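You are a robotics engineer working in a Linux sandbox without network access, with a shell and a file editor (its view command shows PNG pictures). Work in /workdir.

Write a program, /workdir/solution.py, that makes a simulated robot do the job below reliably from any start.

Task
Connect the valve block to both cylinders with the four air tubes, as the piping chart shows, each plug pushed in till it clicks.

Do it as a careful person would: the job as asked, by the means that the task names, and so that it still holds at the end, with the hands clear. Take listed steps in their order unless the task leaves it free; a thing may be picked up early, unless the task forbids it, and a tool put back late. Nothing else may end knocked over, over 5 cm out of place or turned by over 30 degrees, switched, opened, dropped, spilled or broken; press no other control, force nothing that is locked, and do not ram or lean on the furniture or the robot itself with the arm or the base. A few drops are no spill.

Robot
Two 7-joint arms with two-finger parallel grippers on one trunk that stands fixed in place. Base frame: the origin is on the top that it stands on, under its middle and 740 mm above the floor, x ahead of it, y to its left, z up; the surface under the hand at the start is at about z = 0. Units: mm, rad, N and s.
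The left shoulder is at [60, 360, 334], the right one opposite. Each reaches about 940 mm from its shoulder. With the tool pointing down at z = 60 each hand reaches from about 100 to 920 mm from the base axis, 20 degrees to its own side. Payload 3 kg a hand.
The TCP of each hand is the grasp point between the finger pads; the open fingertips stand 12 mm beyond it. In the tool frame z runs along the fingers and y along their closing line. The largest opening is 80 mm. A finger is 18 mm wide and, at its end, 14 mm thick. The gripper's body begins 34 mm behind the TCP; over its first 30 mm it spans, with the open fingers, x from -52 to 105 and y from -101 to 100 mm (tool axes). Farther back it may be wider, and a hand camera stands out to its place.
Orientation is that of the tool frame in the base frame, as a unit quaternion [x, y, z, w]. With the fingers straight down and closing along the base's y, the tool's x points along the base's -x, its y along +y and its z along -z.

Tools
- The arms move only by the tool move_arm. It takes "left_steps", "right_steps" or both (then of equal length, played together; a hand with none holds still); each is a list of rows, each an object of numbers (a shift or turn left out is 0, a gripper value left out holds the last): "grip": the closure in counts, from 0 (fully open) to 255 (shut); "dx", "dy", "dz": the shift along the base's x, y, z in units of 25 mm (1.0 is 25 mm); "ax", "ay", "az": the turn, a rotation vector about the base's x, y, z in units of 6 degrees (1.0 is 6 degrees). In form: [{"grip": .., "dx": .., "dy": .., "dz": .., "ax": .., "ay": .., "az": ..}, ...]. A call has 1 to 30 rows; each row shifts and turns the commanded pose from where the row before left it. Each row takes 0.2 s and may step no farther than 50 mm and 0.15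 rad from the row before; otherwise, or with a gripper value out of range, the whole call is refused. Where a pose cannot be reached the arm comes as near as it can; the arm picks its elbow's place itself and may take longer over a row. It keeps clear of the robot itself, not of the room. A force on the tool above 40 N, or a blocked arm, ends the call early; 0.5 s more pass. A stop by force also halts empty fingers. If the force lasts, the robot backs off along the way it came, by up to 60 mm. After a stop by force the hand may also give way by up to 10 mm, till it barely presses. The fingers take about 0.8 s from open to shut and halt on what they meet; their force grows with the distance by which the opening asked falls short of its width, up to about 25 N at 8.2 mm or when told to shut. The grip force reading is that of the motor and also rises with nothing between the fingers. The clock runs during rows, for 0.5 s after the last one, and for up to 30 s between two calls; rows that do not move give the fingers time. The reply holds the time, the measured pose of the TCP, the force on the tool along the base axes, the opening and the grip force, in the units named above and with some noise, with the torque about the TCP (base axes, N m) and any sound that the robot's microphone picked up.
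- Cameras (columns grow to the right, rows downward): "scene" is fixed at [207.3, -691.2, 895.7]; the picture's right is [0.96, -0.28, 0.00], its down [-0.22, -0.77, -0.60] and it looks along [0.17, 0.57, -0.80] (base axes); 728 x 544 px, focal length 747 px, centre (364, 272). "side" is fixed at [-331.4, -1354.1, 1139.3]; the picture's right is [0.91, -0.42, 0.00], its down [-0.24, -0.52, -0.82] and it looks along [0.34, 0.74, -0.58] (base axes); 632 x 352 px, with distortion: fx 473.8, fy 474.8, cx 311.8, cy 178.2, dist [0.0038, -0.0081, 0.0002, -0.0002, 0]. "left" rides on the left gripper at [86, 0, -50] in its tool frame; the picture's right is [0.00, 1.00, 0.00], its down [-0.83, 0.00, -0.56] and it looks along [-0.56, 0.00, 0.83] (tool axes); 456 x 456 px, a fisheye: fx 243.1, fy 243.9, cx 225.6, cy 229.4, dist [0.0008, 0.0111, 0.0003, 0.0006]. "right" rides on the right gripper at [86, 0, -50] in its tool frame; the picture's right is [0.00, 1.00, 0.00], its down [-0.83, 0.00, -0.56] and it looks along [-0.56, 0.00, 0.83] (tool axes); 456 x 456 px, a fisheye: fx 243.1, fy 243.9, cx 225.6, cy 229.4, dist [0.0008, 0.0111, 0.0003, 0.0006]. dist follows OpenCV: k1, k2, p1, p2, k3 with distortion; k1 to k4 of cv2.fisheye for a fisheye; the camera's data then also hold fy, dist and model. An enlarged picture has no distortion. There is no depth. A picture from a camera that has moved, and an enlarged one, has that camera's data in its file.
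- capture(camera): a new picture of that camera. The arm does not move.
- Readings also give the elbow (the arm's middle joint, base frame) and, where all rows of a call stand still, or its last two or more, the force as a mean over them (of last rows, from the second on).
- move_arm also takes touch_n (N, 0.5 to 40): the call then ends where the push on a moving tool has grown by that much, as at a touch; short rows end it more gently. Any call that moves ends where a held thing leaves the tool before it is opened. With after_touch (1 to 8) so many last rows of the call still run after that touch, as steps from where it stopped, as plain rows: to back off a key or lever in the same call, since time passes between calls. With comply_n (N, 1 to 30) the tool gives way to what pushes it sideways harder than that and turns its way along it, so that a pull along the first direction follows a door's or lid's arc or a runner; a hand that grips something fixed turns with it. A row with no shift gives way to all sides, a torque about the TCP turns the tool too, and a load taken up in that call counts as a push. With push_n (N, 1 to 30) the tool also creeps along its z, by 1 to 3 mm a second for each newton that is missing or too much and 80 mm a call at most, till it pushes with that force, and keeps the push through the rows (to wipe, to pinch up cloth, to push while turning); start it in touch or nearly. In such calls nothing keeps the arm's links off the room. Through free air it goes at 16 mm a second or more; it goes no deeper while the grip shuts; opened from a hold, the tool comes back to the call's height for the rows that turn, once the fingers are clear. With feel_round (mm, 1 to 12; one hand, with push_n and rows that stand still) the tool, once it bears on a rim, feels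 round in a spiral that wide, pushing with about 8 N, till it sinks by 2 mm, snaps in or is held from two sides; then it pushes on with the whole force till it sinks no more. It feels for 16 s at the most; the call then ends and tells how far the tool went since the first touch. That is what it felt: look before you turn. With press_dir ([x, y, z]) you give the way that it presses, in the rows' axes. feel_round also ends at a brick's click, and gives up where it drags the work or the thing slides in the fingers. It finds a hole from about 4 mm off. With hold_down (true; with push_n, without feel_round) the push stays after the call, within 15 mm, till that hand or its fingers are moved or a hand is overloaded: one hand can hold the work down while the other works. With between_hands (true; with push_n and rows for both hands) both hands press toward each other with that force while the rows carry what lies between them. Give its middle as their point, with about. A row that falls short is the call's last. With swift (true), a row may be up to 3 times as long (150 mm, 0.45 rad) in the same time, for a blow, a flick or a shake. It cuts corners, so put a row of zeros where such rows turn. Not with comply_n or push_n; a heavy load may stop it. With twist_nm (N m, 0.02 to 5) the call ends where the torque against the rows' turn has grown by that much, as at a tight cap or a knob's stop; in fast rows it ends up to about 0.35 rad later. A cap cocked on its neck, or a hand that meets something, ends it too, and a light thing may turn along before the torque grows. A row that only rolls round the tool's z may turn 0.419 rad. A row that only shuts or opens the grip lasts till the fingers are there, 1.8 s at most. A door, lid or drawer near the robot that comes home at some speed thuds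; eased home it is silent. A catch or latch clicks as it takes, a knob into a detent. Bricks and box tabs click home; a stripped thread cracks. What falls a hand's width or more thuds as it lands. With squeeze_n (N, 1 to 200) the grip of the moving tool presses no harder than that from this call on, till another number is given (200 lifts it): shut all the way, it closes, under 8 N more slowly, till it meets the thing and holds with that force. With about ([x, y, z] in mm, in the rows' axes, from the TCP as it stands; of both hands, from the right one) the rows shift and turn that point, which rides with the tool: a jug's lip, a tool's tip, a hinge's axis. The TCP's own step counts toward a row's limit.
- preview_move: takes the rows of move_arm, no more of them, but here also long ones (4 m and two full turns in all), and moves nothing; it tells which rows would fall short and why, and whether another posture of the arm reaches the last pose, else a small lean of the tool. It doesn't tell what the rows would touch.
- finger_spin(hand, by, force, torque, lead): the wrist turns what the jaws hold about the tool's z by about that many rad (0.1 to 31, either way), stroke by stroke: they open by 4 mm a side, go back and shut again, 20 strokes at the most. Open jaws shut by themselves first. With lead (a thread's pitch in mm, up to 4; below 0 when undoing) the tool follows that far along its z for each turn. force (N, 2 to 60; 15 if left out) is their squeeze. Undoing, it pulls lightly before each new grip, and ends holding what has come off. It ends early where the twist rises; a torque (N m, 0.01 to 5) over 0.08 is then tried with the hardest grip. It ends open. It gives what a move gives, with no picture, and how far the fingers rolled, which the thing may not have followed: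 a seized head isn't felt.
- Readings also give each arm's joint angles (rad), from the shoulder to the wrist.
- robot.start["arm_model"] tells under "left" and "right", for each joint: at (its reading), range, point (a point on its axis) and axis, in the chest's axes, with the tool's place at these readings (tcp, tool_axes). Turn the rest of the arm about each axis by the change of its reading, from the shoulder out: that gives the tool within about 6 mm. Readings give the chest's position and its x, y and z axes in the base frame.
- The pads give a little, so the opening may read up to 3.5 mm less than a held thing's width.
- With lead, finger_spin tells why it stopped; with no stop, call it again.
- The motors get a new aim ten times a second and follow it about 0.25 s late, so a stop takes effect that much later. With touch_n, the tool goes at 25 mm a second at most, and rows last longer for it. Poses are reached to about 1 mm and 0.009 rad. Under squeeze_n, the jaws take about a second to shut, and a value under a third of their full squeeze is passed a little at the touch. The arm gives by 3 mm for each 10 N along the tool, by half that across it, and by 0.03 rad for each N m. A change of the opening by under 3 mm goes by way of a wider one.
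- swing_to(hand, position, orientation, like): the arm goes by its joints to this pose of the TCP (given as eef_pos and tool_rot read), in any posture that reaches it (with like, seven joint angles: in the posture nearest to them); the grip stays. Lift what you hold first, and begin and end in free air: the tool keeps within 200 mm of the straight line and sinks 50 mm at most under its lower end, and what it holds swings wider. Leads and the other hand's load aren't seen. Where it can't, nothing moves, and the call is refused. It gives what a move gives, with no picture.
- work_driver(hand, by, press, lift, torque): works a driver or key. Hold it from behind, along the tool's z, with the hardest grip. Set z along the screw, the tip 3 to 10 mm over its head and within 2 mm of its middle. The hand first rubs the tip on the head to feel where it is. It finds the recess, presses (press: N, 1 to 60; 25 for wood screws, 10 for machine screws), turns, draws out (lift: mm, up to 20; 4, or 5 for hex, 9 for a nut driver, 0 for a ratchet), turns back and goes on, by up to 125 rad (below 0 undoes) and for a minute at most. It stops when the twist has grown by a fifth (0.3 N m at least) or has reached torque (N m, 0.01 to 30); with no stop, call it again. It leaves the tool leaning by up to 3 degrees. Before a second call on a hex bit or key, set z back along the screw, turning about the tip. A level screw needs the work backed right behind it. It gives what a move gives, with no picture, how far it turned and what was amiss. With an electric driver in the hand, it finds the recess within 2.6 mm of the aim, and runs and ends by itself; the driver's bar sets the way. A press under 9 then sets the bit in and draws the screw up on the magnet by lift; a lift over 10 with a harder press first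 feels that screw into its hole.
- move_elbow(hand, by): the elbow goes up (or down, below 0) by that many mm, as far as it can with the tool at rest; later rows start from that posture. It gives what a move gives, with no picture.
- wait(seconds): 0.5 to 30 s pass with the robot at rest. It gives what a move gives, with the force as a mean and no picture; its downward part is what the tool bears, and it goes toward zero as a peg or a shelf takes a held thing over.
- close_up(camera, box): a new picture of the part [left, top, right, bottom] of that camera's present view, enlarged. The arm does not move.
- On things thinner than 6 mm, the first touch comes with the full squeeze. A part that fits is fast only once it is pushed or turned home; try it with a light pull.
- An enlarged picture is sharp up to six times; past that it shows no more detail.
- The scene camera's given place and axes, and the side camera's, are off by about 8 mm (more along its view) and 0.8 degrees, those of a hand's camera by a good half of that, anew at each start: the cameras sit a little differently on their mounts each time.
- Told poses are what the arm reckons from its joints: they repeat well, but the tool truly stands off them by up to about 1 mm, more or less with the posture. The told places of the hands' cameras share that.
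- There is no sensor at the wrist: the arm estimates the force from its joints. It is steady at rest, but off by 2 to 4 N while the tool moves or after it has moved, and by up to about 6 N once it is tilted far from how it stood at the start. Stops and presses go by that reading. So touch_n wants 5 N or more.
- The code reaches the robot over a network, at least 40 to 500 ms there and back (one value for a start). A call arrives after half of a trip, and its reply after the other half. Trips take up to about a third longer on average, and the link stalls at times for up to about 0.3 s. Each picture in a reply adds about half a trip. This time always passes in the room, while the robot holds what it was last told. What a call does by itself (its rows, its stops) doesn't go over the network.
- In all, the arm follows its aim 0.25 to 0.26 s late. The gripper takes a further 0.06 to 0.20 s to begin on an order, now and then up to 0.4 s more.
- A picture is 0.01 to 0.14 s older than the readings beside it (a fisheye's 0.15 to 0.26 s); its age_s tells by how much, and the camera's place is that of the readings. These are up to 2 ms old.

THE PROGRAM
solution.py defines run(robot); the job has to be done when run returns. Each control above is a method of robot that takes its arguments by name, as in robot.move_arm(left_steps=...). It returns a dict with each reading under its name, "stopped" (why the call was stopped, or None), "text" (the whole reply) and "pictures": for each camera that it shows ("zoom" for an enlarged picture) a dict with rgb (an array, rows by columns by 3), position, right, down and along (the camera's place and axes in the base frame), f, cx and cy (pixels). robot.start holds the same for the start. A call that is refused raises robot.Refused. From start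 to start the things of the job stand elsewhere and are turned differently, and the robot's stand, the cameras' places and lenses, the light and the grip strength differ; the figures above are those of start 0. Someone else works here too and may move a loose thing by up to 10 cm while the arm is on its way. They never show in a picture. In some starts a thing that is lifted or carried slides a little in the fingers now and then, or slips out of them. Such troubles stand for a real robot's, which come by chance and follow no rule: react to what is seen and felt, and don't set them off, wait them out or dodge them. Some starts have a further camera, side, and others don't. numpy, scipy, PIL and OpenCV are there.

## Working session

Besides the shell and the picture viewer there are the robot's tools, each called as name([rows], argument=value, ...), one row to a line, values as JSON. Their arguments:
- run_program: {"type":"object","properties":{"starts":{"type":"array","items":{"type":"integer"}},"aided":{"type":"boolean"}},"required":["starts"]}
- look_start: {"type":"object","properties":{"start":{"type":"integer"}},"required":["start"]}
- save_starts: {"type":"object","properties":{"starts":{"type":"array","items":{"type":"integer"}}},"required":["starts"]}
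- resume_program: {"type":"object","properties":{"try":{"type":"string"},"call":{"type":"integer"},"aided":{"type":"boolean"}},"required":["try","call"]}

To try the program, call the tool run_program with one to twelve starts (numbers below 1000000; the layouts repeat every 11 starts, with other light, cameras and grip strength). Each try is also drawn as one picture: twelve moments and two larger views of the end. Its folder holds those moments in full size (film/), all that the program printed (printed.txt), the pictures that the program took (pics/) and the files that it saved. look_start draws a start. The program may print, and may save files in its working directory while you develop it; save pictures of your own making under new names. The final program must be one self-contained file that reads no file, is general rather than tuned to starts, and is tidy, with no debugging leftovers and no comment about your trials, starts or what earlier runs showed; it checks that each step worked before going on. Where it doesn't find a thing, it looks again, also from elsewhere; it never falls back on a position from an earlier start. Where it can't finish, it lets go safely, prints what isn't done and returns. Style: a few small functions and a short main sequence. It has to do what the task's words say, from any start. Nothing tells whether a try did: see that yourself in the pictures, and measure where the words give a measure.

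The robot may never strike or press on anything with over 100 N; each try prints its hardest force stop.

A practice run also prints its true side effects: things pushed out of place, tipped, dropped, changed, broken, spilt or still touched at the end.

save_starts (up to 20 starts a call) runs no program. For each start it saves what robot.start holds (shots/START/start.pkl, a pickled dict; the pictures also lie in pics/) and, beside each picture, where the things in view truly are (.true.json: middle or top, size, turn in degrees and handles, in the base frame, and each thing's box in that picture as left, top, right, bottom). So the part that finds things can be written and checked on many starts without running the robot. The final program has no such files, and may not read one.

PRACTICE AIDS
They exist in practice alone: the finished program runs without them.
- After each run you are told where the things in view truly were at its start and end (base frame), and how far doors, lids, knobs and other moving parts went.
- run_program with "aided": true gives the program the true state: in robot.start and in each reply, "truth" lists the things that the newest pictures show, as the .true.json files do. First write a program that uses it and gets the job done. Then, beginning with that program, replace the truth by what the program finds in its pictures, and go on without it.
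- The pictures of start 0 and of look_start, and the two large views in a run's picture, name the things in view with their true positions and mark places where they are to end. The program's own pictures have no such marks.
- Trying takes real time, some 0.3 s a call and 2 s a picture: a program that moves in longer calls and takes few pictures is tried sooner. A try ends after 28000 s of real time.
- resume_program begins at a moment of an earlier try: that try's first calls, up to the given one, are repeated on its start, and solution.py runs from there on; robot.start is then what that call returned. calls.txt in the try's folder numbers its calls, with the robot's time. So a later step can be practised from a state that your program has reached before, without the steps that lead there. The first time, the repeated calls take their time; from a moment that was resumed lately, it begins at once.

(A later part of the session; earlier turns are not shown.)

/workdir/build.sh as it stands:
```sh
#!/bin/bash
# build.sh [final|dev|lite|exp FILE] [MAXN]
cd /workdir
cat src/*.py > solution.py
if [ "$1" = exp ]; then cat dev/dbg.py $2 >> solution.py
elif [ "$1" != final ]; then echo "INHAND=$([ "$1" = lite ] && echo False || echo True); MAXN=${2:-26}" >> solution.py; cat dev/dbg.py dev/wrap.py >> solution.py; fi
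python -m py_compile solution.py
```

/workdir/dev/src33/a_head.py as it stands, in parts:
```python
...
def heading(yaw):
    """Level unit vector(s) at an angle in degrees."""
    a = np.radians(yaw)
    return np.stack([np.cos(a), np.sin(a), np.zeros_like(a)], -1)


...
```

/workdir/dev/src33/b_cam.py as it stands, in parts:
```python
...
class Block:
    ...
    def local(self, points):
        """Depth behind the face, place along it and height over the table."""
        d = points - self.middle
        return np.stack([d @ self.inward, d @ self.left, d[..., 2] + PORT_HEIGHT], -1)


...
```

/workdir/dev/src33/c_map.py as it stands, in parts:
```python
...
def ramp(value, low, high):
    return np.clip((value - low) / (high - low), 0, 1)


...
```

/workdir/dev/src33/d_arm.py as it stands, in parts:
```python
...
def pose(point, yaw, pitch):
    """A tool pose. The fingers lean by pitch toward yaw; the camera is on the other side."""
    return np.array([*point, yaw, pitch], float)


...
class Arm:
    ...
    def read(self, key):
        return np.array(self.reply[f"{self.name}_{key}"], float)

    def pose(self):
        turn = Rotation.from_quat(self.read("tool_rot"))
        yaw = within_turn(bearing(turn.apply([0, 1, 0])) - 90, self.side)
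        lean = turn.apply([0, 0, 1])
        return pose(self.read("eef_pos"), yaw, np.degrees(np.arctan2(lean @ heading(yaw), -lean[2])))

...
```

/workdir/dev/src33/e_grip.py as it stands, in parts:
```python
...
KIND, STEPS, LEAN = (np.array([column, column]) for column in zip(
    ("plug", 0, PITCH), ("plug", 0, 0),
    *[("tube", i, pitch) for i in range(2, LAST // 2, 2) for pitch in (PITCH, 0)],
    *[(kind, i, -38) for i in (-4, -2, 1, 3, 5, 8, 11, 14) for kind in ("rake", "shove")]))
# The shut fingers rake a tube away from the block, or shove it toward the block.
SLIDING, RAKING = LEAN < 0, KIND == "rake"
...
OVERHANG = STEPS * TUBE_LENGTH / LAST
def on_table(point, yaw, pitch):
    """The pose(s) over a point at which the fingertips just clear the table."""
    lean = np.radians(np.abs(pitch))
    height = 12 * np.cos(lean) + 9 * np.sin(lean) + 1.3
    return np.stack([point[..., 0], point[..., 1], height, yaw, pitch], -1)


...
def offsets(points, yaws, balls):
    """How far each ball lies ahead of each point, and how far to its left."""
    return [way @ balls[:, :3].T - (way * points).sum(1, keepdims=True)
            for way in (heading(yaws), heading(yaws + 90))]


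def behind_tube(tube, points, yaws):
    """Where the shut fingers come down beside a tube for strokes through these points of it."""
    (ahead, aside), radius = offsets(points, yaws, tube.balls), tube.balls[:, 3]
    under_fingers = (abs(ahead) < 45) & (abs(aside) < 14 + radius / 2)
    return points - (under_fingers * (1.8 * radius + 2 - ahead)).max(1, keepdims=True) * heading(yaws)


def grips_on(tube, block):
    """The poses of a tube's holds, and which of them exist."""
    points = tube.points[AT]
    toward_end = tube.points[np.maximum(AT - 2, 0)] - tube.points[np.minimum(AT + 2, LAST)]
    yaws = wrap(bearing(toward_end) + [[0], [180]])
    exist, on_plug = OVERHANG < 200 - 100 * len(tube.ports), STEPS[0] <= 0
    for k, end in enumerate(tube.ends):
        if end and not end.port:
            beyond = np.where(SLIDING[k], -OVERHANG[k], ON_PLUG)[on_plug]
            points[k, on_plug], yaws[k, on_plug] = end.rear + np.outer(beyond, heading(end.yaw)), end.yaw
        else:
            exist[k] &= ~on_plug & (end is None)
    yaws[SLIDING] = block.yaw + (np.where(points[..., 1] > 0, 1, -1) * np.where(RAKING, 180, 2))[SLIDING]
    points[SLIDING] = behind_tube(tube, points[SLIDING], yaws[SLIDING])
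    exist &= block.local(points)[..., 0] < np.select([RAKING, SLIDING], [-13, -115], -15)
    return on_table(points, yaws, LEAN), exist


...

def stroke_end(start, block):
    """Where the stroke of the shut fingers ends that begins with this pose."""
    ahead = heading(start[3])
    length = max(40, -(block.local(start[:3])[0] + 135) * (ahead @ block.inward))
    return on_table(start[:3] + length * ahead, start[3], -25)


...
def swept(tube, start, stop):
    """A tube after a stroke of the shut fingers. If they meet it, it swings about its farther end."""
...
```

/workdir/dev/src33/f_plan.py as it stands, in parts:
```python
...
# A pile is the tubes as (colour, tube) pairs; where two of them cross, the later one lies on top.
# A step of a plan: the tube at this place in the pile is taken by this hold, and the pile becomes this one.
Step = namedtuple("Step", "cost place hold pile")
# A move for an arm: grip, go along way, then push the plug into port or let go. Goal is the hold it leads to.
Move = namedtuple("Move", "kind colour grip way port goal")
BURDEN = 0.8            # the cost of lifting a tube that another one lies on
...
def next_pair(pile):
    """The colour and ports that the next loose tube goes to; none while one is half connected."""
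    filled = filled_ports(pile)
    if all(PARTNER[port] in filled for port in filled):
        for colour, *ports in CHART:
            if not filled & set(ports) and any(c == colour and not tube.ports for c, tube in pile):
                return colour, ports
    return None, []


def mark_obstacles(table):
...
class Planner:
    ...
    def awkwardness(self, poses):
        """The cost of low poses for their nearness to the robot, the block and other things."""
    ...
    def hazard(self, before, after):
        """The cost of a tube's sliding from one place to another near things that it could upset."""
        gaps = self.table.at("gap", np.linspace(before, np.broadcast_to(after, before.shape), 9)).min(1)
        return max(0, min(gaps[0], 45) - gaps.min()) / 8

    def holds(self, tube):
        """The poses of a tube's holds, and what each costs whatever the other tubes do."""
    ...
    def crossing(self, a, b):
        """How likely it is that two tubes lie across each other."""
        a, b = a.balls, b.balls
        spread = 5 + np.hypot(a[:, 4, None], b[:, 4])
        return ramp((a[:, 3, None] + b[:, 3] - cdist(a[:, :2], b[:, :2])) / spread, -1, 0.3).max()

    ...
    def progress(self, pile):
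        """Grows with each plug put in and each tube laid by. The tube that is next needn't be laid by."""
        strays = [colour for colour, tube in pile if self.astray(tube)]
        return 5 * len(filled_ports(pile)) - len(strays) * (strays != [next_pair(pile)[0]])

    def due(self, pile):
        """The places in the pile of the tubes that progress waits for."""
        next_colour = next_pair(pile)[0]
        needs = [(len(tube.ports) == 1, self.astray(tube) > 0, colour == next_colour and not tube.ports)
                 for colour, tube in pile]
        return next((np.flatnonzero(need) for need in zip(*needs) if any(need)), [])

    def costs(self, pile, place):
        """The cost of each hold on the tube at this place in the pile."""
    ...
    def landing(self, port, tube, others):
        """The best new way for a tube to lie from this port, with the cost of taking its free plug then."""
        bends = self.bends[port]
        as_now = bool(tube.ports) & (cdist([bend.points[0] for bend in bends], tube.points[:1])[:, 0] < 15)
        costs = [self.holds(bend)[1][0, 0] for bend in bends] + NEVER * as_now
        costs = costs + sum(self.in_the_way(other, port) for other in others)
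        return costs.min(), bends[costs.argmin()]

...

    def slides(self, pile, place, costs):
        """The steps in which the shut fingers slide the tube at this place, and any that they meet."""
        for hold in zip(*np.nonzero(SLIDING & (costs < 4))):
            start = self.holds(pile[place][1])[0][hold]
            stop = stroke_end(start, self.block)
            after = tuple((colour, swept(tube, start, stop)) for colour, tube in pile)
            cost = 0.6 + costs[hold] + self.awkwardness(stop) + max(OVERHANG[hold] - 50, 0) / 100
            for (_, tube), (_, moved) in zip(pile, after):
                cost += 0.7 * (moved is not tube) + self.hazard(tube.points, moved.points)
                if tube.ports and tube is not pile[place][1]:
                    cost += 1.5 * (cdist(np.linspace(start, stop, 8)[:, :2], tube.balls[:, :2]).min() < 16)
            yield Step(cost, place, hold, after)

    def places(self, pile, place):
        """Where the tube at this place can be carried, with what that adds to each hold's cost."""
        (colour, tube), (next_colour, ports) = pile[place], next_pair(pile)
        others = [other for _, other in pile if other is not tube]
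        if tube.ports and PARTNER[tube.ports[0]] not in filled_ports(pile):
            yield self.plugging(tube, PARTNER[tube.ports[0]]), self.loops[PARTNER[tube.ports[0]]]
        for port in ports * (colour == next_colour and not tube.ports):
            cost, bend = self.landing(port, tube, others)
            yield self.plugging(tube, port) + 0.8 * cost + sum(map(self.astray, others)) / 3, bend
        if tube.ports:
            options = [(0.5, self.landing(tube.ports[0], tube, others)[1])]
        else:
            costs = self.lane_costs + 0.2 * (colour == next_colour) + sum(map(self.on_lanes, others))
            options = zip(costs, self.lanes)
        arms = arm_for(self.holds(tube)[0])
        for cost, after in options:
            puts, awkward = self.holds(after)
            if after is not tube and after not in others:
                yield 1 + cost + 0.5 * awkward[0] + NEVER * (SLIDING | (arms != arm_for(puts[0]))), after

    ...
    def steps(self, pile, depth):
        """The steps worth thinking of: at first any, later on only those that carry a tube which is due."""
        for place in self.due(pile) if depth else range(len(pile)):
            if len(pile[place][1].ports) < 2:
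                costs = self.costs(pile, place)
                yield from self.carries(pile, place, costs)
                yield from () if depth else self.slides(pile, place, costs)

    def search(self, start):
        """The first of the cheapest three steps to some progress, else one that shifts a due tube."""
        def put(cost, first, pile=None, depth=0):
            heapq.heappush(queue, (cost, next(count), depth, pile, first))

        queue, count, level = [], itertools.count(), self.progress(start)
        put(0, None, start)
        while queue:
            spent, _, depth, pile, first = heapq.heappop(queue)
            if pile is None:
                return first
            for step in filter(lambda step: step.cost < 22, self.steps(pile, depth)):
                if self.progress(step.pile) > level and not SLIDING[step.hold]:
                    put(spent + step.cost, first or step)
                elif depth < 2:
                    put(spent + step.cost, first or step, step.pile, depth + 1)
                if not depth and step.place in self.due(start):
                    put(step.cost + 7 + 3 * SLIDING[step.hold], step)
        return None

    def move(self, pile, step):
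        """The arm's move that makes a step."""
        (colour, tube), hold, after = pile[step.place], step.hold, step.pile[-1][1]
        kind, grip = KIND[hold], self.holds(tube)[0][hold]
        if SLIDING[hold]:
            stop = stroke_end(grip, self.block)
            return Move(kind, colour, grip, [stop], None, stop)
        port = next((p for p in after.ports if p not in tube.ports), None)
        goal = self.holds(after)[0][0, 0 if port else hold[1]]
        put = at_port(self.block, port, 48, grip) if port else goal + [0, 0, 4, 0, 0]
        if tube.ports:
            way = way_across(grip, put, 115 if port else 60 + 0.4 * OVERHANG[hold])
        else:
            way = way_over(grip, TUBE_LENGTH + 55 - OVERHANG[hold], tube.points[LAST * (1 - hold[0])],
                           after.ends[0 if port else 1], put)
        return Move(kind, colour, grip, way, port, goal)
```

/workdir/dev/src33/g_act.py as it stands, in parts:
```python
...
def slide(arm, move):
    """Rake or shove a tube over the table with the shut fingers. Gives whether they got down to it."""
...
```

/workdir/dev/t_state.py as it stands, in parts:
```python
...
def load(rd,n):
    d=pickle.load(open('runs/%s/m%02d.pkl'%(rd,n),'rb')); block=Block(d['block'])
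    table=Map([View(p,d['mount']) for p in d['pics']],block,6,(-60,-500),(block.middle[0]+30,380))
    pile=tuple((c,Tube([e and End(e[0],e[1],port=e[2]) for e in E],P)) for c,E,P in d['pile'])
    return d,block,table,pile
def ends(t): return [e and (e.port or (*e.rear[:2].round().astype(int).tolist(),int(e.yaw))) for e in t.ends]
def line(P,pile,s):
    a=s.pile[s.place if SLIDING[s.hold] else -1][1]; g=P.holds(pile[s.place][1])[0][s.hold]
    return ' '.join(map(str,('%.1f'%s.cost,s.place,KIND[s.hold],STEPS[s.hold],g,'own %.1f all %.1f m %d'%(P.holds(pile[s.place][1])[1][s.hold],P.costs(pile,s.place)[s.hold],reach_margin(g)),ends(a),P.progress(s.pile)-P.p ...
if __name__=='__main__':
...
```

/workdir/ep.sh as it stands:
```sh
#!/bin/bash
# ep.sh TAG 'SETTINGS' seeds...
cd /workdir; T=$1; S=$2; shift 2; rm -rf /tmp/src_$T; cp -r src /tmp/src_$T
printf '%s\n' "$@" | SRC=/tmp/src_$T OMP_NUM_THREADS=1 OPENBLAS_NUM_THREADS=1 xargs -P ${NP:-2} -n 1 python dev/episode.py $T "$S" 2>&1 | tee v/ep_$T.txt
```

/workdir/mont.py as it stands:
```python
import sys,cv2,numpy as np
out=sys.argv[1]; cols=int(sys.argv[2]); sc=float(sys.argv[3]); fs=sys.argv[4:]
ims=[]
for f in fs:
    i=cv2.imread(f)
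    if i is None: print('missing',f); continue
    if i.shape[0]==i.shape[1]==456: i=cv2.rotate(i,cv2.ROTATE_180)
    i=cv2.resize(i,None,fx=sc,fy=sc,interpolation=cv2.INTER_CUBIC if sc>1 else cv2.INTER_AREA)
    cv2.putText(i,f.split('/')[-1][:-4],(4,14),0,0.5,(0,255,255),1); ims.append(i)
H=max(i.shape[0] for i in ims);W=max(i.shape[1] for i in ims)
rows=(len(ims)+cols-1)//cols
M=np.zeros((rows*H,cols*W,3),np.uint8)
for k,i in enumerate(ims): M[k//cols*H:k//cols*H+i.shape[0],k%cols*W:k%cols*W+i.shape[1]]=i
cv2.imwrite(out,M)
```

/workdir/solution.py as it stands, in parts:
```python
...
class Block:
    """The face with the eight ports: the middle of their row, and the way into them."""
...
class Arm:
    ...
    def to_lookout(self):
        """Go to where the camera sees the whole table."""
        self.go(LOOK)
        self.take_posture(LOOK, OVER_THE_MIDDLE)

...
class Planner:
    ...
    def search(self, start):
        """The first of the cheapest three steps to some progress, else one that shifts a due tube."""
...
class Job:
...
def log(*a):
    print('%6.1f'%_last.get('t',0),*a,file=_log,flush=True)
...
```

View /workdir/v/s.png

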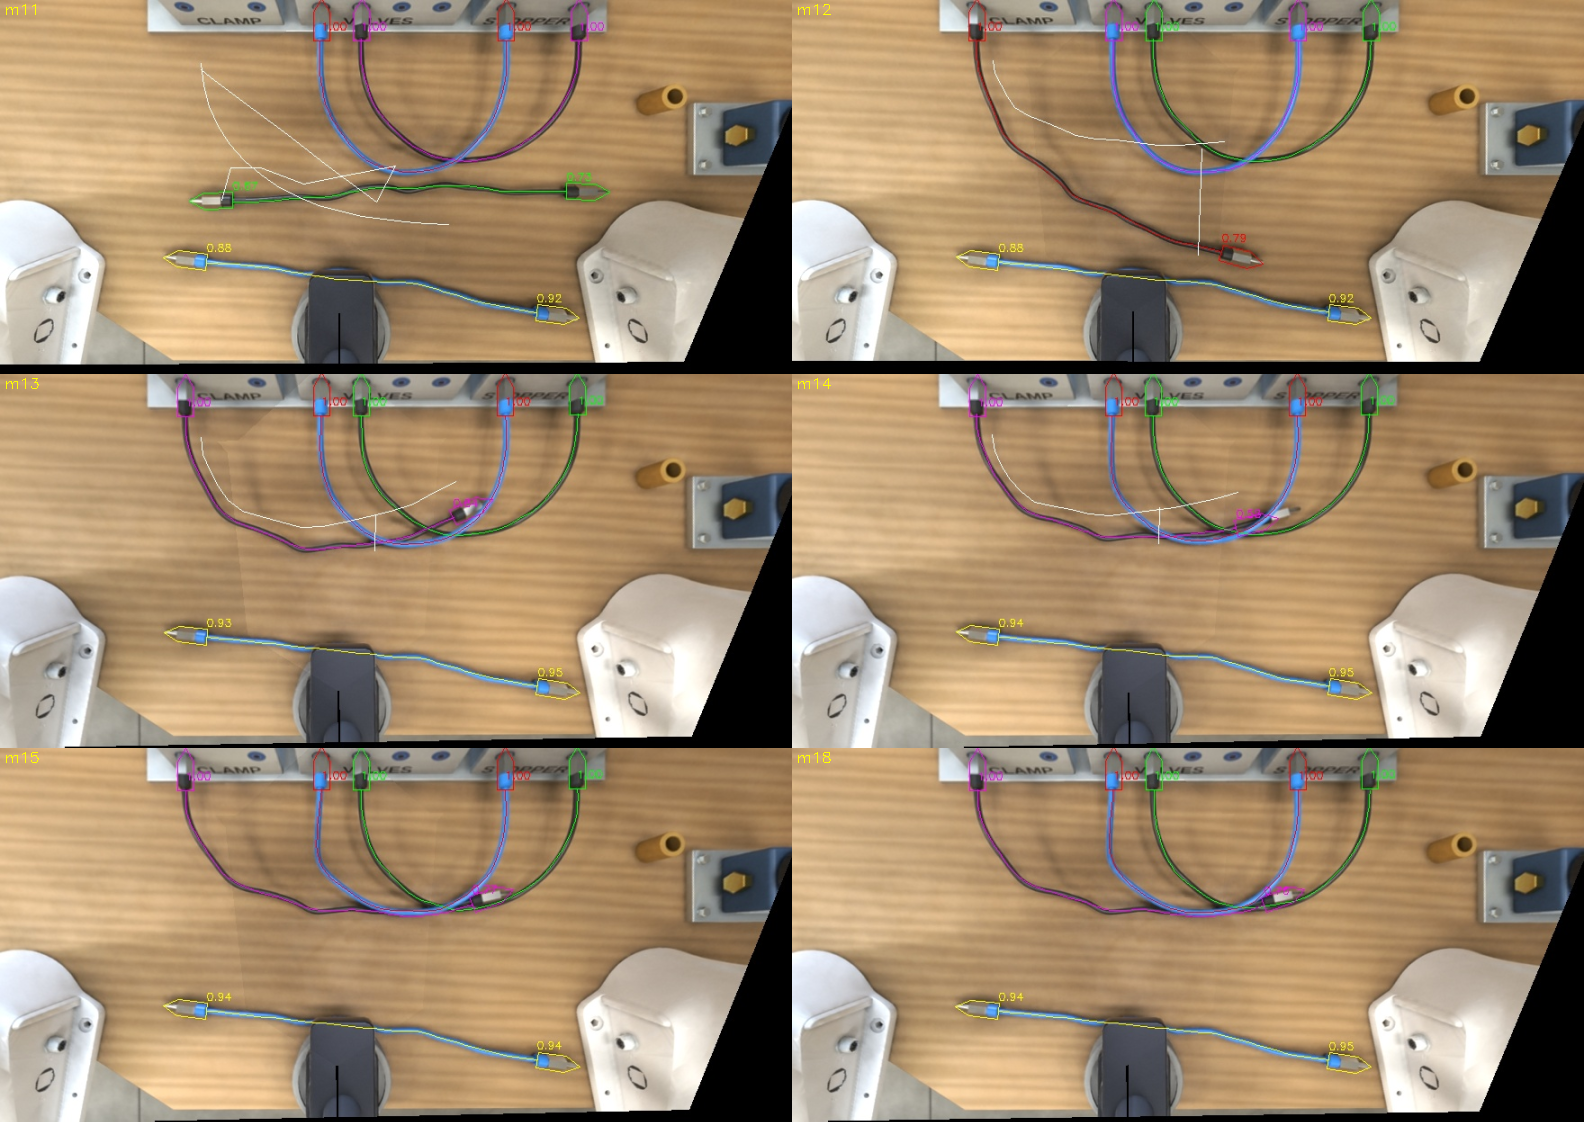

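```bash
cd /workdir && python - <<'E'
def sub(f,a,b):
    s=open(f).read(); assert s.count(a)==1,(f,a,s.count(a)); open(f,'w').write(s.replace(a,b))
g='src/g_act.py'; f='src/f_plan.py'; e='src/e_grip.py'
sub(e,'for i in (-4, -2, 1, 3, 5, 8, 11, 14) for kind','for i in (-4, -2, 1, 3, 5, 8, 11, 14, 18, 22, 26) for kind')
sub(e,'''    exist, on_plug = OVERHANG < 200 - 100 * len(tube.ports), STEPS[0] <= 0
''','''    exist, on_plug = OVERHANG < (200, 100 + 120 * SLIDING, 0)[len(tube.ports)], STEPS[0] <= 0
''')
sub(e,'''    (ahead, aside), radius = offsets(points, yaws, tube.balls), tube.balls[:, 3]
    under_fingers = (abs(ahead) < 45) & (abs(aside) < 14 + radius / 2)
    return points - (under_fingers * (1.8 * radius + 2 - ahead)).max(1, keepdims=True) * heading(yaws)
''','''    (ahead, aside), (height, radius) = offsets(points, yaws, tube.balls), tube.balls[:, 2:4].T
    under_fingers = (abs(ahead) < 45) & (abs(aside) < 14 + radius / 2)
    needed = 0.8 * height + 1.25 * radius + 1.5 - ahead
    return points - (under_fingers * needed).max(1, keepdims=True) * heading(yaws)
''')
sub(e,'''def stroke_end(start, block):
    """Where the stroke of the shut fingers ends that begins with this pose."""
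    ahead = heading(start[3])
    length = max(40, -(block.local(start[:3])[0] + 135) * (ahead @ block.inward))
    return on_table(start[:3] + length * ahead, start[3], -25)
''','''def stroke_ends(start, block):
    """Where a stroke of the shut fingers can end that begins with this pose."""
    ahead, depth = heading(start[3]), block.local(start[:3])[0]
    lengths = {max(40, -(depth + gap) * (ahead @ block.inward)) for gap in (135, 200)}
    return [on_table(start[:3] + length * ahead, start[3], -25) for length in lengths]
''')
sub(f,'''# A step of a plan: the tube at this place in the pile is taken by this hold, and the pile becomes this one.
Step = namedtuple("Step", "cost place hold pile")
''','''# A step of a plan: the tube at this place in the pile is taken by this hold, and the pile becomes this one.
# If the tube is slid and not carried, stop is where the stroke ends.
Step = namedtuple("Step", "cost place hold pile stop", defaults=[None])
''')
s=open(f).read(); a=s.index('    def slides(self'); b=s.index('    def places(self')
s=s[:a]+'''    def slide(self, pile, place, hold, stop):
        """The step in which the shut fingers slide the tube at this place, and any that they meet."""
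        own = pile[place][1]
        start = self.holds(own)[0][hold]
        after = tuple((colour, swept(tube, start, stop)) for colour, tube in pile)
        cost = 0.6 + self.awkwardness(stop) + max(OVERHANG[hold] - 50, 0) / 100
        for k, ((_, tube), (_, moved)) in enumerate(zip(pile, after)):
            cost += 0.7 * (moved is not tube) + self.hazard(tube.points, moved.points)
            if tube.ports and k != place:
                cost += 1.5 * (cdist(np.linspace(start, stop, 8)[:, :2], tube.balls[:, :2]).min() < 16)
                goes_under = not RAKING[hold] and (k > place or self.crossing(own, tube) < 0.5)
                cost += 2 * goes_under * self.crossing(after[place][1], tube)
        return Step(cost, place, hold, after, stop)

    def slides(self, pile, place, costs):
        for hold in zip(*np.nonzero(SLIDING & (costs < 4))):
            for stop in stroke_ends(self.holds(pile[place][1])[0][hold], self.block):
                step = self.slide(pile, place, hold, stop)
                yield step._replace(cost=step.cost + costs[hold])

'''+s[b:]
a=s.index('            for step in filter(lambda step: step.cost < 22'); b=s.index('        return None\n\n    def move')
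s=s[:a]+'''            steps = [step for step in self.steps(pile, depth) if step.cost < 35]
            for step in steps:
                if self.progress(step.pile) > level and not SLIDING[step.hold]:
                    put(spent + step.cost, first or step)
                elif depth < 2:
                    put(spent + step.cost, first or step, step.pile, depth + 1)
            if depth == 1 and first.place in self.due(start):
                outlook = min([step.cost for step in steps], default=35)
                put(spent + 6 + 3 * SLIDING[first.hold] + 0.3 * outlook, first)
'''+s[b:]
open(f,'w').write(s)
sub(f,'''            stop = stroke_end(grip, self.block)
            return Move(kind, colour, grip, [stop], None, stop)
''','''            return Move(kind, colour, grip, [step.stop], None, step.stop)
''')
E
sed -i "s/ends(a),P.progress(s.pile)-P.progress(pile))))/ends(a),P.progress(s.pile)-P.progress(pile),'' if s.stop is None else 'stop %d'%s.stop[0])))/" dev/t_state.py
for n in 12 13 14 15; do echo "--- $n"; /usr/bin/time -f %Us python dev/t_state.py 033_start20003 $n 5 | cut -c1-170 | tail -n +5; done
```

```text
--- 12
--- 13
--- 14
--- 15bash: /usr/bin/time: No such file or directory
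bash: /usr/bin/time: No such file or directory
bash: /usr/bin/time: No such file or directory
bash: /usr/bin/time: No such file or directory
```

```bash
cd /workdir && TIMEFORMAT=%Us; for n in 12 13 14 15; do echo "--- $n"; time python dev/t_state.py 033_start20003 $n 5 | cut -c1-170 | tail -n +5; done
```

```text
--- 12
1.3 3 shove 3 [ 71. -72.  16.  -2. -38.] own 0.0 all 0.0 m 21 [(132, -99, -94), 'CLAMP IN'] 0 stop 124
        then 9.5 3 plug 0 [ 131. -111.   13.  -94.    0.] own 1.0 all 8.0 m 35 [(105, -119, -93), 'CLAMP IN'] 0 
1.4 3 shove 1 [ 58. -88.  16.  -2. -38.] own 0.0 all 0.1 m 24 [(138, -99, -93), 'CLAMP IN'] 0 stop 124
        then 11.8 3 plug 0 [ 137. -111.   13.  -93.    0.] own 0.3 all 10.3 m 40 [(105, -119, -93), 'CLAMP IN'] 0 
1.9 3 shove -2 [  51. -113.   16.   -2.  -38.] own 0.0 all 0.1 m 21 [(142, -100, -92), 'CLAMP IN'] 0 stop 124
        then 17.7 3 plug 0 [ 141. -111.   13.  -93.    0.] own 0.0 all 16.2 m 43 [(105, -119, -93), 'CLAMP IN'] 0 
2.5 0 shove 5 [ 49. 110.  16.   2. -38.] own 0.0 all 0.0 m 23 [(141, 154, 72), (6, -219, -110)] 0 stop 124
        then 50.2 3 rake 26 [201.  95.  16. 180. -38.] own 0.2 all 0.2 m 10 ['CLAMP IN', '2B'] 5 
2.6 0 shove 3 [ 51. 126.  16.   2. -38.] own 0.2 all 0.2 m 8 [(140, 154, 72), (6, -219, -110)] 0 stop 124
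        then 50.2 3 rake 26 [201.  95.  16. 180. -38.] own 0.2 all 0.2 m 10 ['CLAMP IN', '2B'] 5 
best 3.6 3 shove 26 [133.  94.  16.   2. -38.] own 0.7 all 0.7 m 69 [(90, -97, -100), 'CLAMP IN'] 0 stop 189
--- 13
1.5 0 shove 3 [ 50. 126.  16.   2. -38.] own 0.2 all 0.2 m 8 [(138, 154, 72), (7, -219, -110)] 0 stop 123
        then 29.1 2 plug 0 [ 200. -134.   16.  -66.   20.] own 0.0 all 29.1 m 74 ['CLAMP IN', '2B'] 5 
3.3 2 rake 26 [208.  82.  16. 180. -38.] own 0.2 all 0.2 m 10 [(196, -125, -66), 'CLAMP IN'] 0 stop 168
        then 29.1 2 plug 0 [ 200. -136.   16.  -67.   20.] own 0.0 all 29.1 m 74 ['CLAMP IN', '2B'] 5 
3.4 0 plug 0 [ 63. 161.  13.  84.   0.] own 0.2 all 0.2 m 9 [(160, 196, 81), (105, -172, -98)] 0 
        then 29.1 1 plug 0 [ 200. -134.   16.  -66.   20.] own 0.0 all 29.1 m 74 ['CLAMP IN', '2B'] 5 
3.9 0 plug 0 [ 63. 161.  13.  84.   0.] own 0.2 all 0.2 m 9 [(160, 196, 77), (80, -167, -102)] 0 
        then 29.1 1 plug 0 [ 200. -134.   16.  -66.   20.] own 0.0 all 29.1 m 74 ['CLAMP IN', '2B'] 5 
4.0 0 plug 0 [ 63. 161.  13.  84.   0.] own 0.2 all 0.2 m 9 [(200, 196, 71), (80, -156, -108)] -1 
        then 29.5 1 plug 0 [ 200. -134.   16.  -66.   20.] own 0.0 all 29.5 m 74 ['CLAMP IN', '2B'] 6 
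best 4.4 2 shove 18 [144.  21.  16.   2. -38.] own 0.0 all 0.1 m 68 [(211, -125, -64), 'CLAMP IN'] 0 stop 184
--- 14
1.5 0 shove 3 [ 50. 126.  16.   2. -38.] own 0.2 all 0.2 m 8 [(138, 154, 72), (7, -219, -111)] 0 stop 123
        then 29.1 2 plug 0 [ 186. -125.   16.  -78.   20.] own 0.0 all 29.1 m 78 ['CLAMP IN', '2B'] 5 
1.9 0 shove 3 [ 50. 126.  16.   2. -38.] own 0.2 all 0.2 m 8 [(203, 156, 64), (7, -219, -119)] -1 stop 188
        then 29.1 2 plug 0 [ 186. -125.   16.  -78.   20.] own 0.0 all 29.1 m 78 ['CLAMP IN', '2B'] 6 
2.9 2 rake 26 [220.  84.  16. 180. -38.] own 0.0 all 0.0 m 22 [(184, -115, -77), 'CLAMP IN'] 0 stop 179
        then 29.1 2 plug 0 [ 186. -126.   16.  -78.   20.] own 0.0 all 29.1 m 79 ['CLAMP IN', '2B'] 5 
4.7 2 rake 22 [206.  57.  16. 180. -38.] own 0.7 all 0.7 m 0 [(181, -115, -78), 'CLAMP IN'] 0 stop 166
        then 29.1 2 plug 0 [ 183. -126.   16.  -78.   20.] own 0.0 all 29.1 m 77 ['CLAMP IN', '2B'] 5 
5.0 0 shove 1 [ 49. 142.  16.   2. -38.] own 3.6 all 3.6 m -7 [(137, 154, 72), (7, -219, -110)] 0 stop 123
        then 29.1 2 plug 0 [ 186. -125.   16.  -78.   20.] own 0.0 all 29.1 m 78 ['CLAMP IN', '2B'] 5 
best 2.9 2 rake 26 [220.  84.  16. 180. -38.] own 0.0 all 0.0 m 22 [(184, -115, -77), 'CLAMP IN'] 0 stop 179
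--- 15
1.5 0 shove 3 [ 50. 126.  16.   2. -38.] own 0.2 all 0.2 m 8 [(138, 154, 72), (7, -219, -108)] 0 stop 123
        then 29.1 2 plug 0 [ 185. -156.   16.  -70.   20.] own 0.0 all 29.1 m 56 ['CLAMP IN', '2B'] 5 
1.6 0 shove 3 [ 50. 126.  16.   2. -38.] own 0.2 all 0.2 m 8 [(203, 156, 64), (7, -219, -116)] -1 stop 188
        then 29.1 2 plug 0 [ 185. -156.   16.  -70.   20.] own 0.0 all 29.1 m 56 ['CLAMP IN', '2B'] 6 
2.7 0 plug 0 [ 64. 161.  13.  84.   0.] own 0.2 all 0.2 m 8 [(200, 196, 71), (80, -156, -108)] -1 
        then 29.1 1 plug 0 [ 185. -156.   16.  -70.   20.] own 0.0 all 29.1 m 56 ['CLAMP IN', '2B'] 6 
2.8 0 plug 0 [ 64. 161.  13.  84.   0.] own 0.2 all 0.2 m 8 [(200, 196, 75), (105, -164, -104)] -1 
        then 29.3 1 plug 0 [ 185. -156.   16.  -70.   20.] own 0.0 all 29.3 m 56 ['CLAMP IN', '2B'] 6 
3.2 2 rake 26 [217.  68.  16. 180. -38.] own 0.1 all 0.1 m 13 [(180, -147, -74), 'CLAMP IN'] 0 stop 177
        then 29.1 2 plug 0 [ 183. -158.   16.  -75.   20.] own 0.0 all 29.1 m 61 ['CLAMP IN', '2B'] 5 
best 3.2 2 rake 26 [217.  68.  16. 180. -38.] own 0.1 all 0.1 m 13 [(180, -147, -74), 'CLAMP IN'] 0 stop 1771.606s
1.457s
1.221s
1.335s
```

```bash
cd /workdir && python - <<'E'
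def sub(f,a,b):
    s=open(f).read(); assert s.count(a)==1,(f,a,s.count(a)); open(f,'w').write(s.replace(a,b))
g='src/g_act.py'; f='src/f_plan.py'; e='src/e_grip.py'
sub(e,'11, 14, 18, 22, 26) for kind','11, 14) for kind')
sub(e,'''    exist, on_plug = OVERHANG < (200, 100 + 120 * SLIDING, 0)[len(tube.ports)], STEPS[0] <= 0
''','''    exist, on_plug = np.full(KIND.shape, True), STEPS[0] <= 0
''')
sub(e,'''    lengths = {max(40, -(depth + gap) * (ahead @ block.inward)) for gap in (135, 200)}''','''    lengths = {max(35, -(depth + gap) * (ahead @ block.inward)) for gap in (135, 180, 225)}''')
sub(f,'''            options = [(0.5, self.landing(tube.ports[0], tube, others)[1])]''','''            options = [(0.5 + 3 * ramp(OVERHANG, 80, 180), self.landing(tube.ports[0], tube, others)[1])]''')
sub(f,'''115 if port else 60 + 0.4 * OVERHANG[hold])''','''115 if port else min(60 + 0.4 * OVERHANG[hold], 90))''')
E
sed -n '/^def grips_on/,/^def finger_room/p' src/e_grip.py
TIMEFORMAT=%Us; for n in 12 13 14 15; do echo "--- $n"; time python dev/t_state.py 033_start20003 $n 4 | cut -c1-170 | tail -n +5; done
```

```text
def grips_on(tube, block):
    """The poses of a tube's holds, and which of them exist."""
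    points = tube.points[AT]
    toward_end = tube.points[np.maximum(AT - 2, 0)] - tube.points[np.minimum(AT + 2, LAST)]
    yaws = wrap(bearing(toward_end) + [[0], [180]])
    exist, on_plug = np.full(KIND.shape, True), STEPS[0] <= 0
    for k, end in enumerate(tube.ends):
        if end and not end.port:
            beyond = np.where(SLIDING[k], -OVERHANG[k], ON_PLUG)[on_plug]
            points[k, on_plug], yaws[k, on_plug] = end.rear + np.outer(beyond, heading(end.yaw)), end.yaw
        else:
            exist[k] &= ~on_plug & (end is None)
    yaws[SLIDING] = block.yaw + (np.where(points[..., 1] > 0, 1, -1) * np.where(RAKING, 180, 2))[SLIDING]
    points[SLIDING] = behind_tube(tube, points[SLIDING], yaws[SLIDING])
    exist &= block.local(points)[..., 0] < np.select([RAKING, SLIDING], [-13, -115], -15)
    return on_table(points, yaws, LEAN), exist


def finger_room(kind, grips, balls):
--- 12
1.3 0 shove 5 [ 49. 110.  16.   2. -38.] own 0.0 all 0.0 m 23 [(116, 153, 75), (6, -219, -107)] 0 stop 99
        then 5.4 3 tube 22 [ 144.   72.   13. -131.    0.] own 0.6 all 0.7 m 9 [(105, -119, -93), 'CLAMP IN'] 0 
1.3 3 shove 3 [ 71. -72.  16.  -2. -38.] own 0.0 all 0.0 m 21 [(113, -99, -97), 'CLAMP IN'] 0 stop 105
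        then 2.8 3 plug 0 [ 112. -110.   13.  -97.    0.] own 1.0 all 1.3 m 22 [(105, -119, -93), 'CLAMP IN'] 0 
1.4 3 shove 1 [ 58. -88.  16.  -2. -38.] own 0.0 all 0.1 m 24 [(113, -99, -97), 'CLAMP IN'] 0 stop 99
        then 2.7 3 plug 0 [ 111. -110.   13.  -97.    0.] own 1.0 all 1.2 m 22 [(105, -119, -93), 'CLAMP IN'] 0 
1.4 3 shove -2 [  51. -113.   16.   -2.  -38.] own 0.0 all 0.1 m 21 [(117, -99, -96), 'CLAMP IN'] 0 stop 99
        then 3.4 3 plug 0 [ 115. -110.   13.  -97.    0.] own 1.0 all 1.9 m 25 [(105, -119, -93), 'CLAMP IN'] 0 
best 1.3 3 shove 3 [ 71. -72.  16.  -2. -38.] own 0.0 all 0.0 m 21 [(113, -99, -97), 'CLAMP IN'] 0 stop 105
--- 13
1.5 0 shove 3 [ 50. 126.  16.   2. -38.] own 0.2 all 0.2 m 8 [(158, 154, 70), (7, -219, -113)] 0 stop 143
        then 7.6 2 tube 20 [159.  38.  16. -98.  20.] own 0.5 all 3.3 m 10 [(104, -119, -93), 'CLAMP IN'] 0 
1.6 0 shove 3 [ 50. 126.  16.   2. -38.] own 0.2 all 0.2 m 8 [(113, 153, 76), (7, -219, -107)] 0 stop 98
        then 7.3 2 tube 20 [159.  38.  16. -98.  20.] own 0.5 all 3.1 m 10 [(104, -119, -93), 'CLAMP IN'] 0 
3.4 0 plug 0 [ 63. 161.  13.  84.   0.] own 0.2 all 0.2 m 9 [(160, 196, 81), (105, -172, -98)] 0 
        then 11.3 1 tube 18 [160.  22.  16. -85.  20.] own 0.5 all 7.6 m 11 [(87, -112, -98), 'CLAMP IN'] 0 
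3.9 0 plug 0 [ 63. 161.  13.  84.   0.] own 0.2 all 0.2 m 9 [(160, 196, 77), (80, -167, -102)] 0 
        then 9.1 1 tube 22 [ 164.   53.   13. -110.    0.] own 0.4 all 4.4 m 34 [(104, -119, -93), 'CLAMP IN'] 0 
best 7.3 2 tube 20 [159.  38.  16. -98.  20.] own 0.5 all 3.1 m 10 [(104, -119, -93), 'CLAMP IN'] 0 
--- 14
1.5 0 shove 3 [ 50. 126.  16.   2. -38.] own 0.2 all 0.2 m 8 [(158, 155, 69), (7, -219, -113)] 0 stop 143
        then 7.2 2 tube 20 [ 176.   42.   13. -104.    0.] own 0.3 all 3.0 m 39 [(104, -119, -93), 'CLAMP IN'] 0 
1.6 0 shove 3 [ 50. 126.  16.   2. -38.] own 0.2 all 0.2 m 8 [(113, 153, 76), (7, -219, -107)] 0 stop 98
        then 7.2 2 tube 20 [ 176.   42.   13. -104.    0.] own 0.3 all 3.0 m 39 [(104, -119, -93), 'CLAMP IN'] 0 
1.9 0 shove 3 [ 50. 126.  16.   2. -38.] own 0.2 all 0.2 m 8 [(203, 156, 64), (7, -219, -119)] -1 stop 188
        then 11.3 2 tube 20 [ 176.   42.   13. -104.    0.] own 0.3 all 7.1 m 39 [(104, -119, -93), 'CLAMP IN'] 0 
4.9 0 shove 1 [ 49. 142.  16.   2. -38.] own 3.6 all 3.6 m -7 [(157, 154, 70), (7, -219, -113)] 0 stop 143
        then 7.2 2 tube 20 [ 176.   42.   13. -104.    0.] own 0.3 all 3.0 m 39 [(104, -119, -93), 'CLAMP IN'] 0 
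best 7.2 2 tube 20 [ 176.   42.   13. -104.    0.] own 0.3 all 3.0 m 39 [(104, -119, -93), 'CLAMP IN'] 0 
--- 15
1.5 0 shove 3 [ 50. 126.  16.   2. -38.] own 0.2 all 0.2 m 8 [(158, 155, 70), (7, -219, -110)] 0 stop 143
        then 9.6 2 tube 22 [ 176.   38.   16. -105.   20.] own 0.4 all 3.8 m 19 [(104, -119, -93), 'CLAMP IN'] 0 
1.6 0 shove 3 [ 50. 126.  16.   2. -38.] own 0.2 all 0.2 m 8 [(203, 156, 64), (7, -219, -116)] -1 stop 188
        then 13.2 2 tube 22 [ 176.   38.   16. -105.   20.] own 0.4 all 7.4 m 19 [(104, -119, -93), 'CLAMP IN'] 0 
1.6 0 shove 3 [ 50. 126.  16.   2. -38.] own 0.2 all 0.2 m 8 [(113, 153, 76), (7, -219, -104)] 0 stop 98
        then 9.6 2 tube 22 [ 176.   38.   16. -105.   20.] own 0.4 all 3.8 m 19 [(104, -119, -93), 'CLAMP IN'] 0 
2.7 0 plug 0 [ 64. 161.  13.  84.   0.] own 0.2 all 0.2 m 8 [(200, 196, 71), (80, -156, -108)] -1 
        then 12.0 1 tube 22 [ 176.   38.   16. -105.   20.] own 0.4 all 6.8 m 19 [(121, -124, -88), 'CLAMP IN'] 0 
best 9.6 2 tube 22 [ 176.   38.   16. -105.   20.] own 0.4 all 3.8 m 19 [(104, -119, -93), 'CLAMP IN'] 0 1.423s
1.368s
1.483s
1.395s
```

```bash
cd /workdir && cat dev/e19.py | head -30; grep -n " 70[0-9]\.[0-9] s\| 78[0-9]\.[0-9] s" runs/033_start20003/calls.txt | cut -d: -f2 | tr '\n' ';'; tail -1 runs/033_start20003/calls.txt
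```

```text
np.set_printoptions(precision=1,suppress=True)
def run(robot):
    a=Arm(robot,-1)
    def go(p,**k):
        r=a.go(np.array(p,float),**k); print('GO',p,'->',a.pose(),r,[a.reply[x] for x in a.reply if 'reach' in x],a.read('elbow'),a.read('joint angles'))
    G=[65.9,147.8,17.3,96.9,0]
    go(G,step=5,touch_n=8)
    for k in range(3):
        a.drop_elbow(); print('elbow',a.read('elbow'),a.reply['stopped'],[l for l in a.reply['text'].split('\n') if 'elbow' in l and '_elbow' not in l])
        go(G,step=5,touch_n=8)
        if a.pose()[2]<25: break
    go([105.9,147.8,17.3,96.9,0],step=5,touch_n=8)
276 700.0 s move_arm;277 705.0 s swing_to;278 705.2 s close_up;279 705.5 s close_up;280 705.9 s close_up;312 780.3 s move_arm;313 783.1 s move_arm;314 785.0 s move_arm;315 786.8 s move_arm;316 788.0 s swing_to;317 788.2 s close_up;318 788.5 s close_up;319 788.9 s close_up;332 826.7 s move_arm
```

```bash
cd /workdir && cat > dev/mkresume.py <<'E'
"""python dev/mkresume.py RUN_DIR N : append to solution.py a preset of the job's state as at survey N"""
import pickle,sys,re
rd,n=sys.argv[1],int(sys.argv[2]); cal={}
for l in open('runs/%s/log.txt'%rd):
    m=re.search(r' #(\d+) ([lr]) ',l)
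    if m:
        d=pickle.load(open('runs/%s/m%02d.pkl'%(rd,int(m[1])),'rb')); s=1 if m[2]=='l' else -1
        cal[s]=(d['block'].tolist(),d['mount'].tolist())
        if int(m[1])==n: side,plugged=s,d['plugged']
open('solution.py','a').write('''

def _ready(self):
    _J[0]=self
    for s,(b,m) in %r.items(): self.arms[s].block,self.arms[s].mount=Block(b),np.array(m)
    self.clicked=%r; self.arm=self.arms[%d]; self.arm.to_lookout()
    return True
Job.get_ready=_ready
'''%(cal,set(plugged),side))
E
./build.sh lite 30; python dev/mkresume.py 033_start20003 15; tail -8 solution.py | cut -c1-200
(nohup ./ep.sh t "CAP=40; ORDER='colour'; RANDOM=1" 101 104 114 108 102 116 119 120 121 122 123 124 125 126 127 128 >/dev/null 2>&1 &)
```

```text
def _ready(self):
    _J[0]=self
    for s,(b,m) in {1: ([324.04332609413194, -39.80704047863779, 44.879229539614975, 0.17945968225202863], [2.8768034552626642, 0.8409659308760266, -3.2540468635001134, 0.0009558514975263314, -0.01265
    self.clicked={'1A', 'STOPPER OUT', 'CLAMP IN', 'STOPPER IN', '1B'}; self.arm=self.arms[1]; self.arm.to_lookout()
    return True
Job.get_ready=_ready
```

resume_program(try="033_start20003", call=316)

```text
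start 20003: the program ran to its end; ended at 1091 s after 135 calls; force stops 0; side effects: none; picture: runs/034_start20003/film.png
truly, at the start (base frame, mm): blue air tube middle [41.0, -34.0, 4.0]; blue tube plug middle [69.0, 171.0, 7.0], turned -95.0 degrees; blue tube plug middle [4.0, -238.0, 7.0], turned -78.0 degrees; black air tube middle [140.0, -64.0, 4.0]; black tube plug middle [131.0, 143.0, 7.0], turned -85.0 degrees; black tube plug middle [141.0, -271.0, 7.0], turned -68.0 degrees; blue air tube middle [278.0, -137.0, 6.0]; blue tube plug middle [283.0, 70.0, 7.0], turned 174.0 degrees; blue tube plug middle [273.0, -344.0, 7.0], turned -1.0 degrees; black air tube middle [238.0, -71.0, 4.0]; black tube plug middle [245.0, 136.0, 7.0], turned -89.0 degrees; black tube plug middle [223.0, -277.0, 7.0], turned -72.0 degrees; leaflet middle [529.0, -445.0, 133.0], turned -90.0 degrees; piping chart middle [522.0, 6.0, 133.0], turned -92.0 degrees; fuse carton middle [500.0, 310.0, 23.0], turned -85.0 degrees; shim carton middle [595.0, 315.0, 23.0], turned -93.0 degrees
truly, at the end (base frame, mm): blue air tube middle [209.0, 14.0, 43.0]; blue tube plug middle [317.0, 84.0, 45.0], turned 98.0 degrees; blue tube plug middle [317.0, -60.0, 45.0], turned 82.0 degrees; black air tube middle [226.0, 28.0, 39.0]; black tube plug middle [316.0, 156.0, 45.0], turned 102.0 degrees; black tube plug middle [317.0, -100.0, 45.0], turned 89.0 degrees; blue air tube middle [217.0, -70.0, 33.0]; blue tube plug middle [317.0, 20.0, 45.0], turned -90.0 degrees; blue tube plug middle [317.0, -164.0, 45.0], turned -90.0 degrees; black air tube middle [220.0, -129.0, 31.0]; black tube plug middle [317.0, -20.0, 45.0], turned -90.0 degrees; black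 tube plug middle [317.0, -236.0, 45.0], turned -91.0 degrees
All four tubes are connected.
```

```bash
cd /workdir && sed 's/  */ /g' runs/034_start20003/log.txt | cut -c1-200; python mont.py v/s.png 2 0.9 runs/034_start20003/m0{1,2,3,4}.jpg; cat v/ep_t.txt
```

```text
 790.1 #1 l blu (62,149,83) (6,-217,-98) | bla 1B SI | blu 1A SO | bla (180,-145,-69) CI
 790.1 BEND 3 c7.1 tube 22 [175, 39, 13, -103, 0] -> (104,-119,-93)
 829.1 #2 l blu (62,149,84) (7,-217,-98) | bla SI 1B | blu 1A SO | bla (110,-113,-91) CI
 829.1 FINISH 3 c0.1 plug 0 [110, -125, 16, -91, 20] 2B ->
 866.3 press snap [-15.9 -59.5 53.2] [-8.6 4. -0.9] op 13.2 
 874.6 press None [-48. -61.6 54.2] [-10.2 2. 1. ] op 5.1 touch
 883.3 #3 l blu (62,149,83) (7,-217,-98) | bla SI 1B | blu SO 1A | bla 2B CI
 897.1 SLIDE 0 c1.3 shove 5 [48, 110, 16, 2, -38] -> (115,152,75) (6,-218,-107)
 914.5 #4 r blu (11,-207,-106) (110,149,82) | bla 1B SI | blu 1A SO | bla CI 2B
 914.5 START 0 c0.0 plug 0 [112, 161, 16, 82, 20] CO -> (86,-183,-98)
 938.8 move_arm heard thud stop row 14 (right hand): the held thing left the tool; the commanded pose is now the measured [167.7 137.7 151.2] {}
 938.8 carry failed op 0.0 [167.7 137.7 151.2 82.2 20.3]
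 938.8 FAILED [167.7 137.7 151.2 82.2 20.3] 0.0
 948.6 #5 r bla SI 1B | blu 1A SO | bla 2B CI | blu (21,-188,-111) (149,159,71)
 948.6 START 3 c0.0 plug 0 [154, 170, 16, 71, 20] CO -> (86,-183,-98)
 994.7 press snap [-18.7 124.1 53.1] [-15.9 -1.2 2.6] op 14.7 
1003.0 press None [-47. 125.6 53.5] [-11.1 -1.3 0.3] op 5.4 touch
1015.2 #6 r bla 1B SI | blu 1A SO | bla 2B CI | blu (67,-164,-103) CO
1030.3 FINISH 3 c0.0 plug 0 [65, -175, 16, -103, 20] 2A ->
1063.6 press snap [-19.3 -20.1 53.9] [-13.8 4. 1.8] op 14.7 
1071.9 press None [-47.4 -21. 53.2] [-8.5 1.5 3. ] op 5.4 touch
1080.4 #7 l bla 1B SI | blu 1A SO | bla CI 2B | blu CO 2A
1091.0 END plugged 8 real 1510 cpu 38
t 104 L5 ok 16 rrkrvSFvrSFrSFSF 123s cpu 11
t 101 L2 ok 13 rrkrSFSFvSFSF 135s cpu 8
t 114 L4 ok 16 rrkrkrSFvrSFSFSF 141s cpu 14
t 108 L9 ok 13 rrrrSFSFvSFSF 147s cpu 10
t 102 L3 ok 15 rkrrSFSFvrSFrSF 96s cpu 8
t 116 L6 ok 18 rkrkrrSvFrSFvSFrSF 133s cpu 17
t 119 L9 ok 14 krvSFvSkFkSFSF 90s cpu 8
t 120 L10 ok 14 rrkrSFSFvrSFSF 99s cpu 11
t 121 L0 ok 14 rrrSFvSFvrSFSF 114s cpu 9
t 122 L1 ok 20 rrkrSFxvS!rvvvvFkSFSF 149s cpu 15
t 123 L2 ok 14 rkrvrSFSFrSFSF 123s cpu 9
t 124 L3 ok 15 r!krkrvSFSFSFrSF 107s cpu 12
t 125 L4 ok 14 rrS!rrvFSFvS!FSF 136s cpu 7
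t 126 L5 ok 13 rkSFSFvrvSFSF 82s cpu 4
t 127 L6 ok 17 krkkrSFvrSFvSFrSF 101s cpu 10
t 128 L7 ok 15 rkrkrSFSvFrSFSF 119s cpu 10
```

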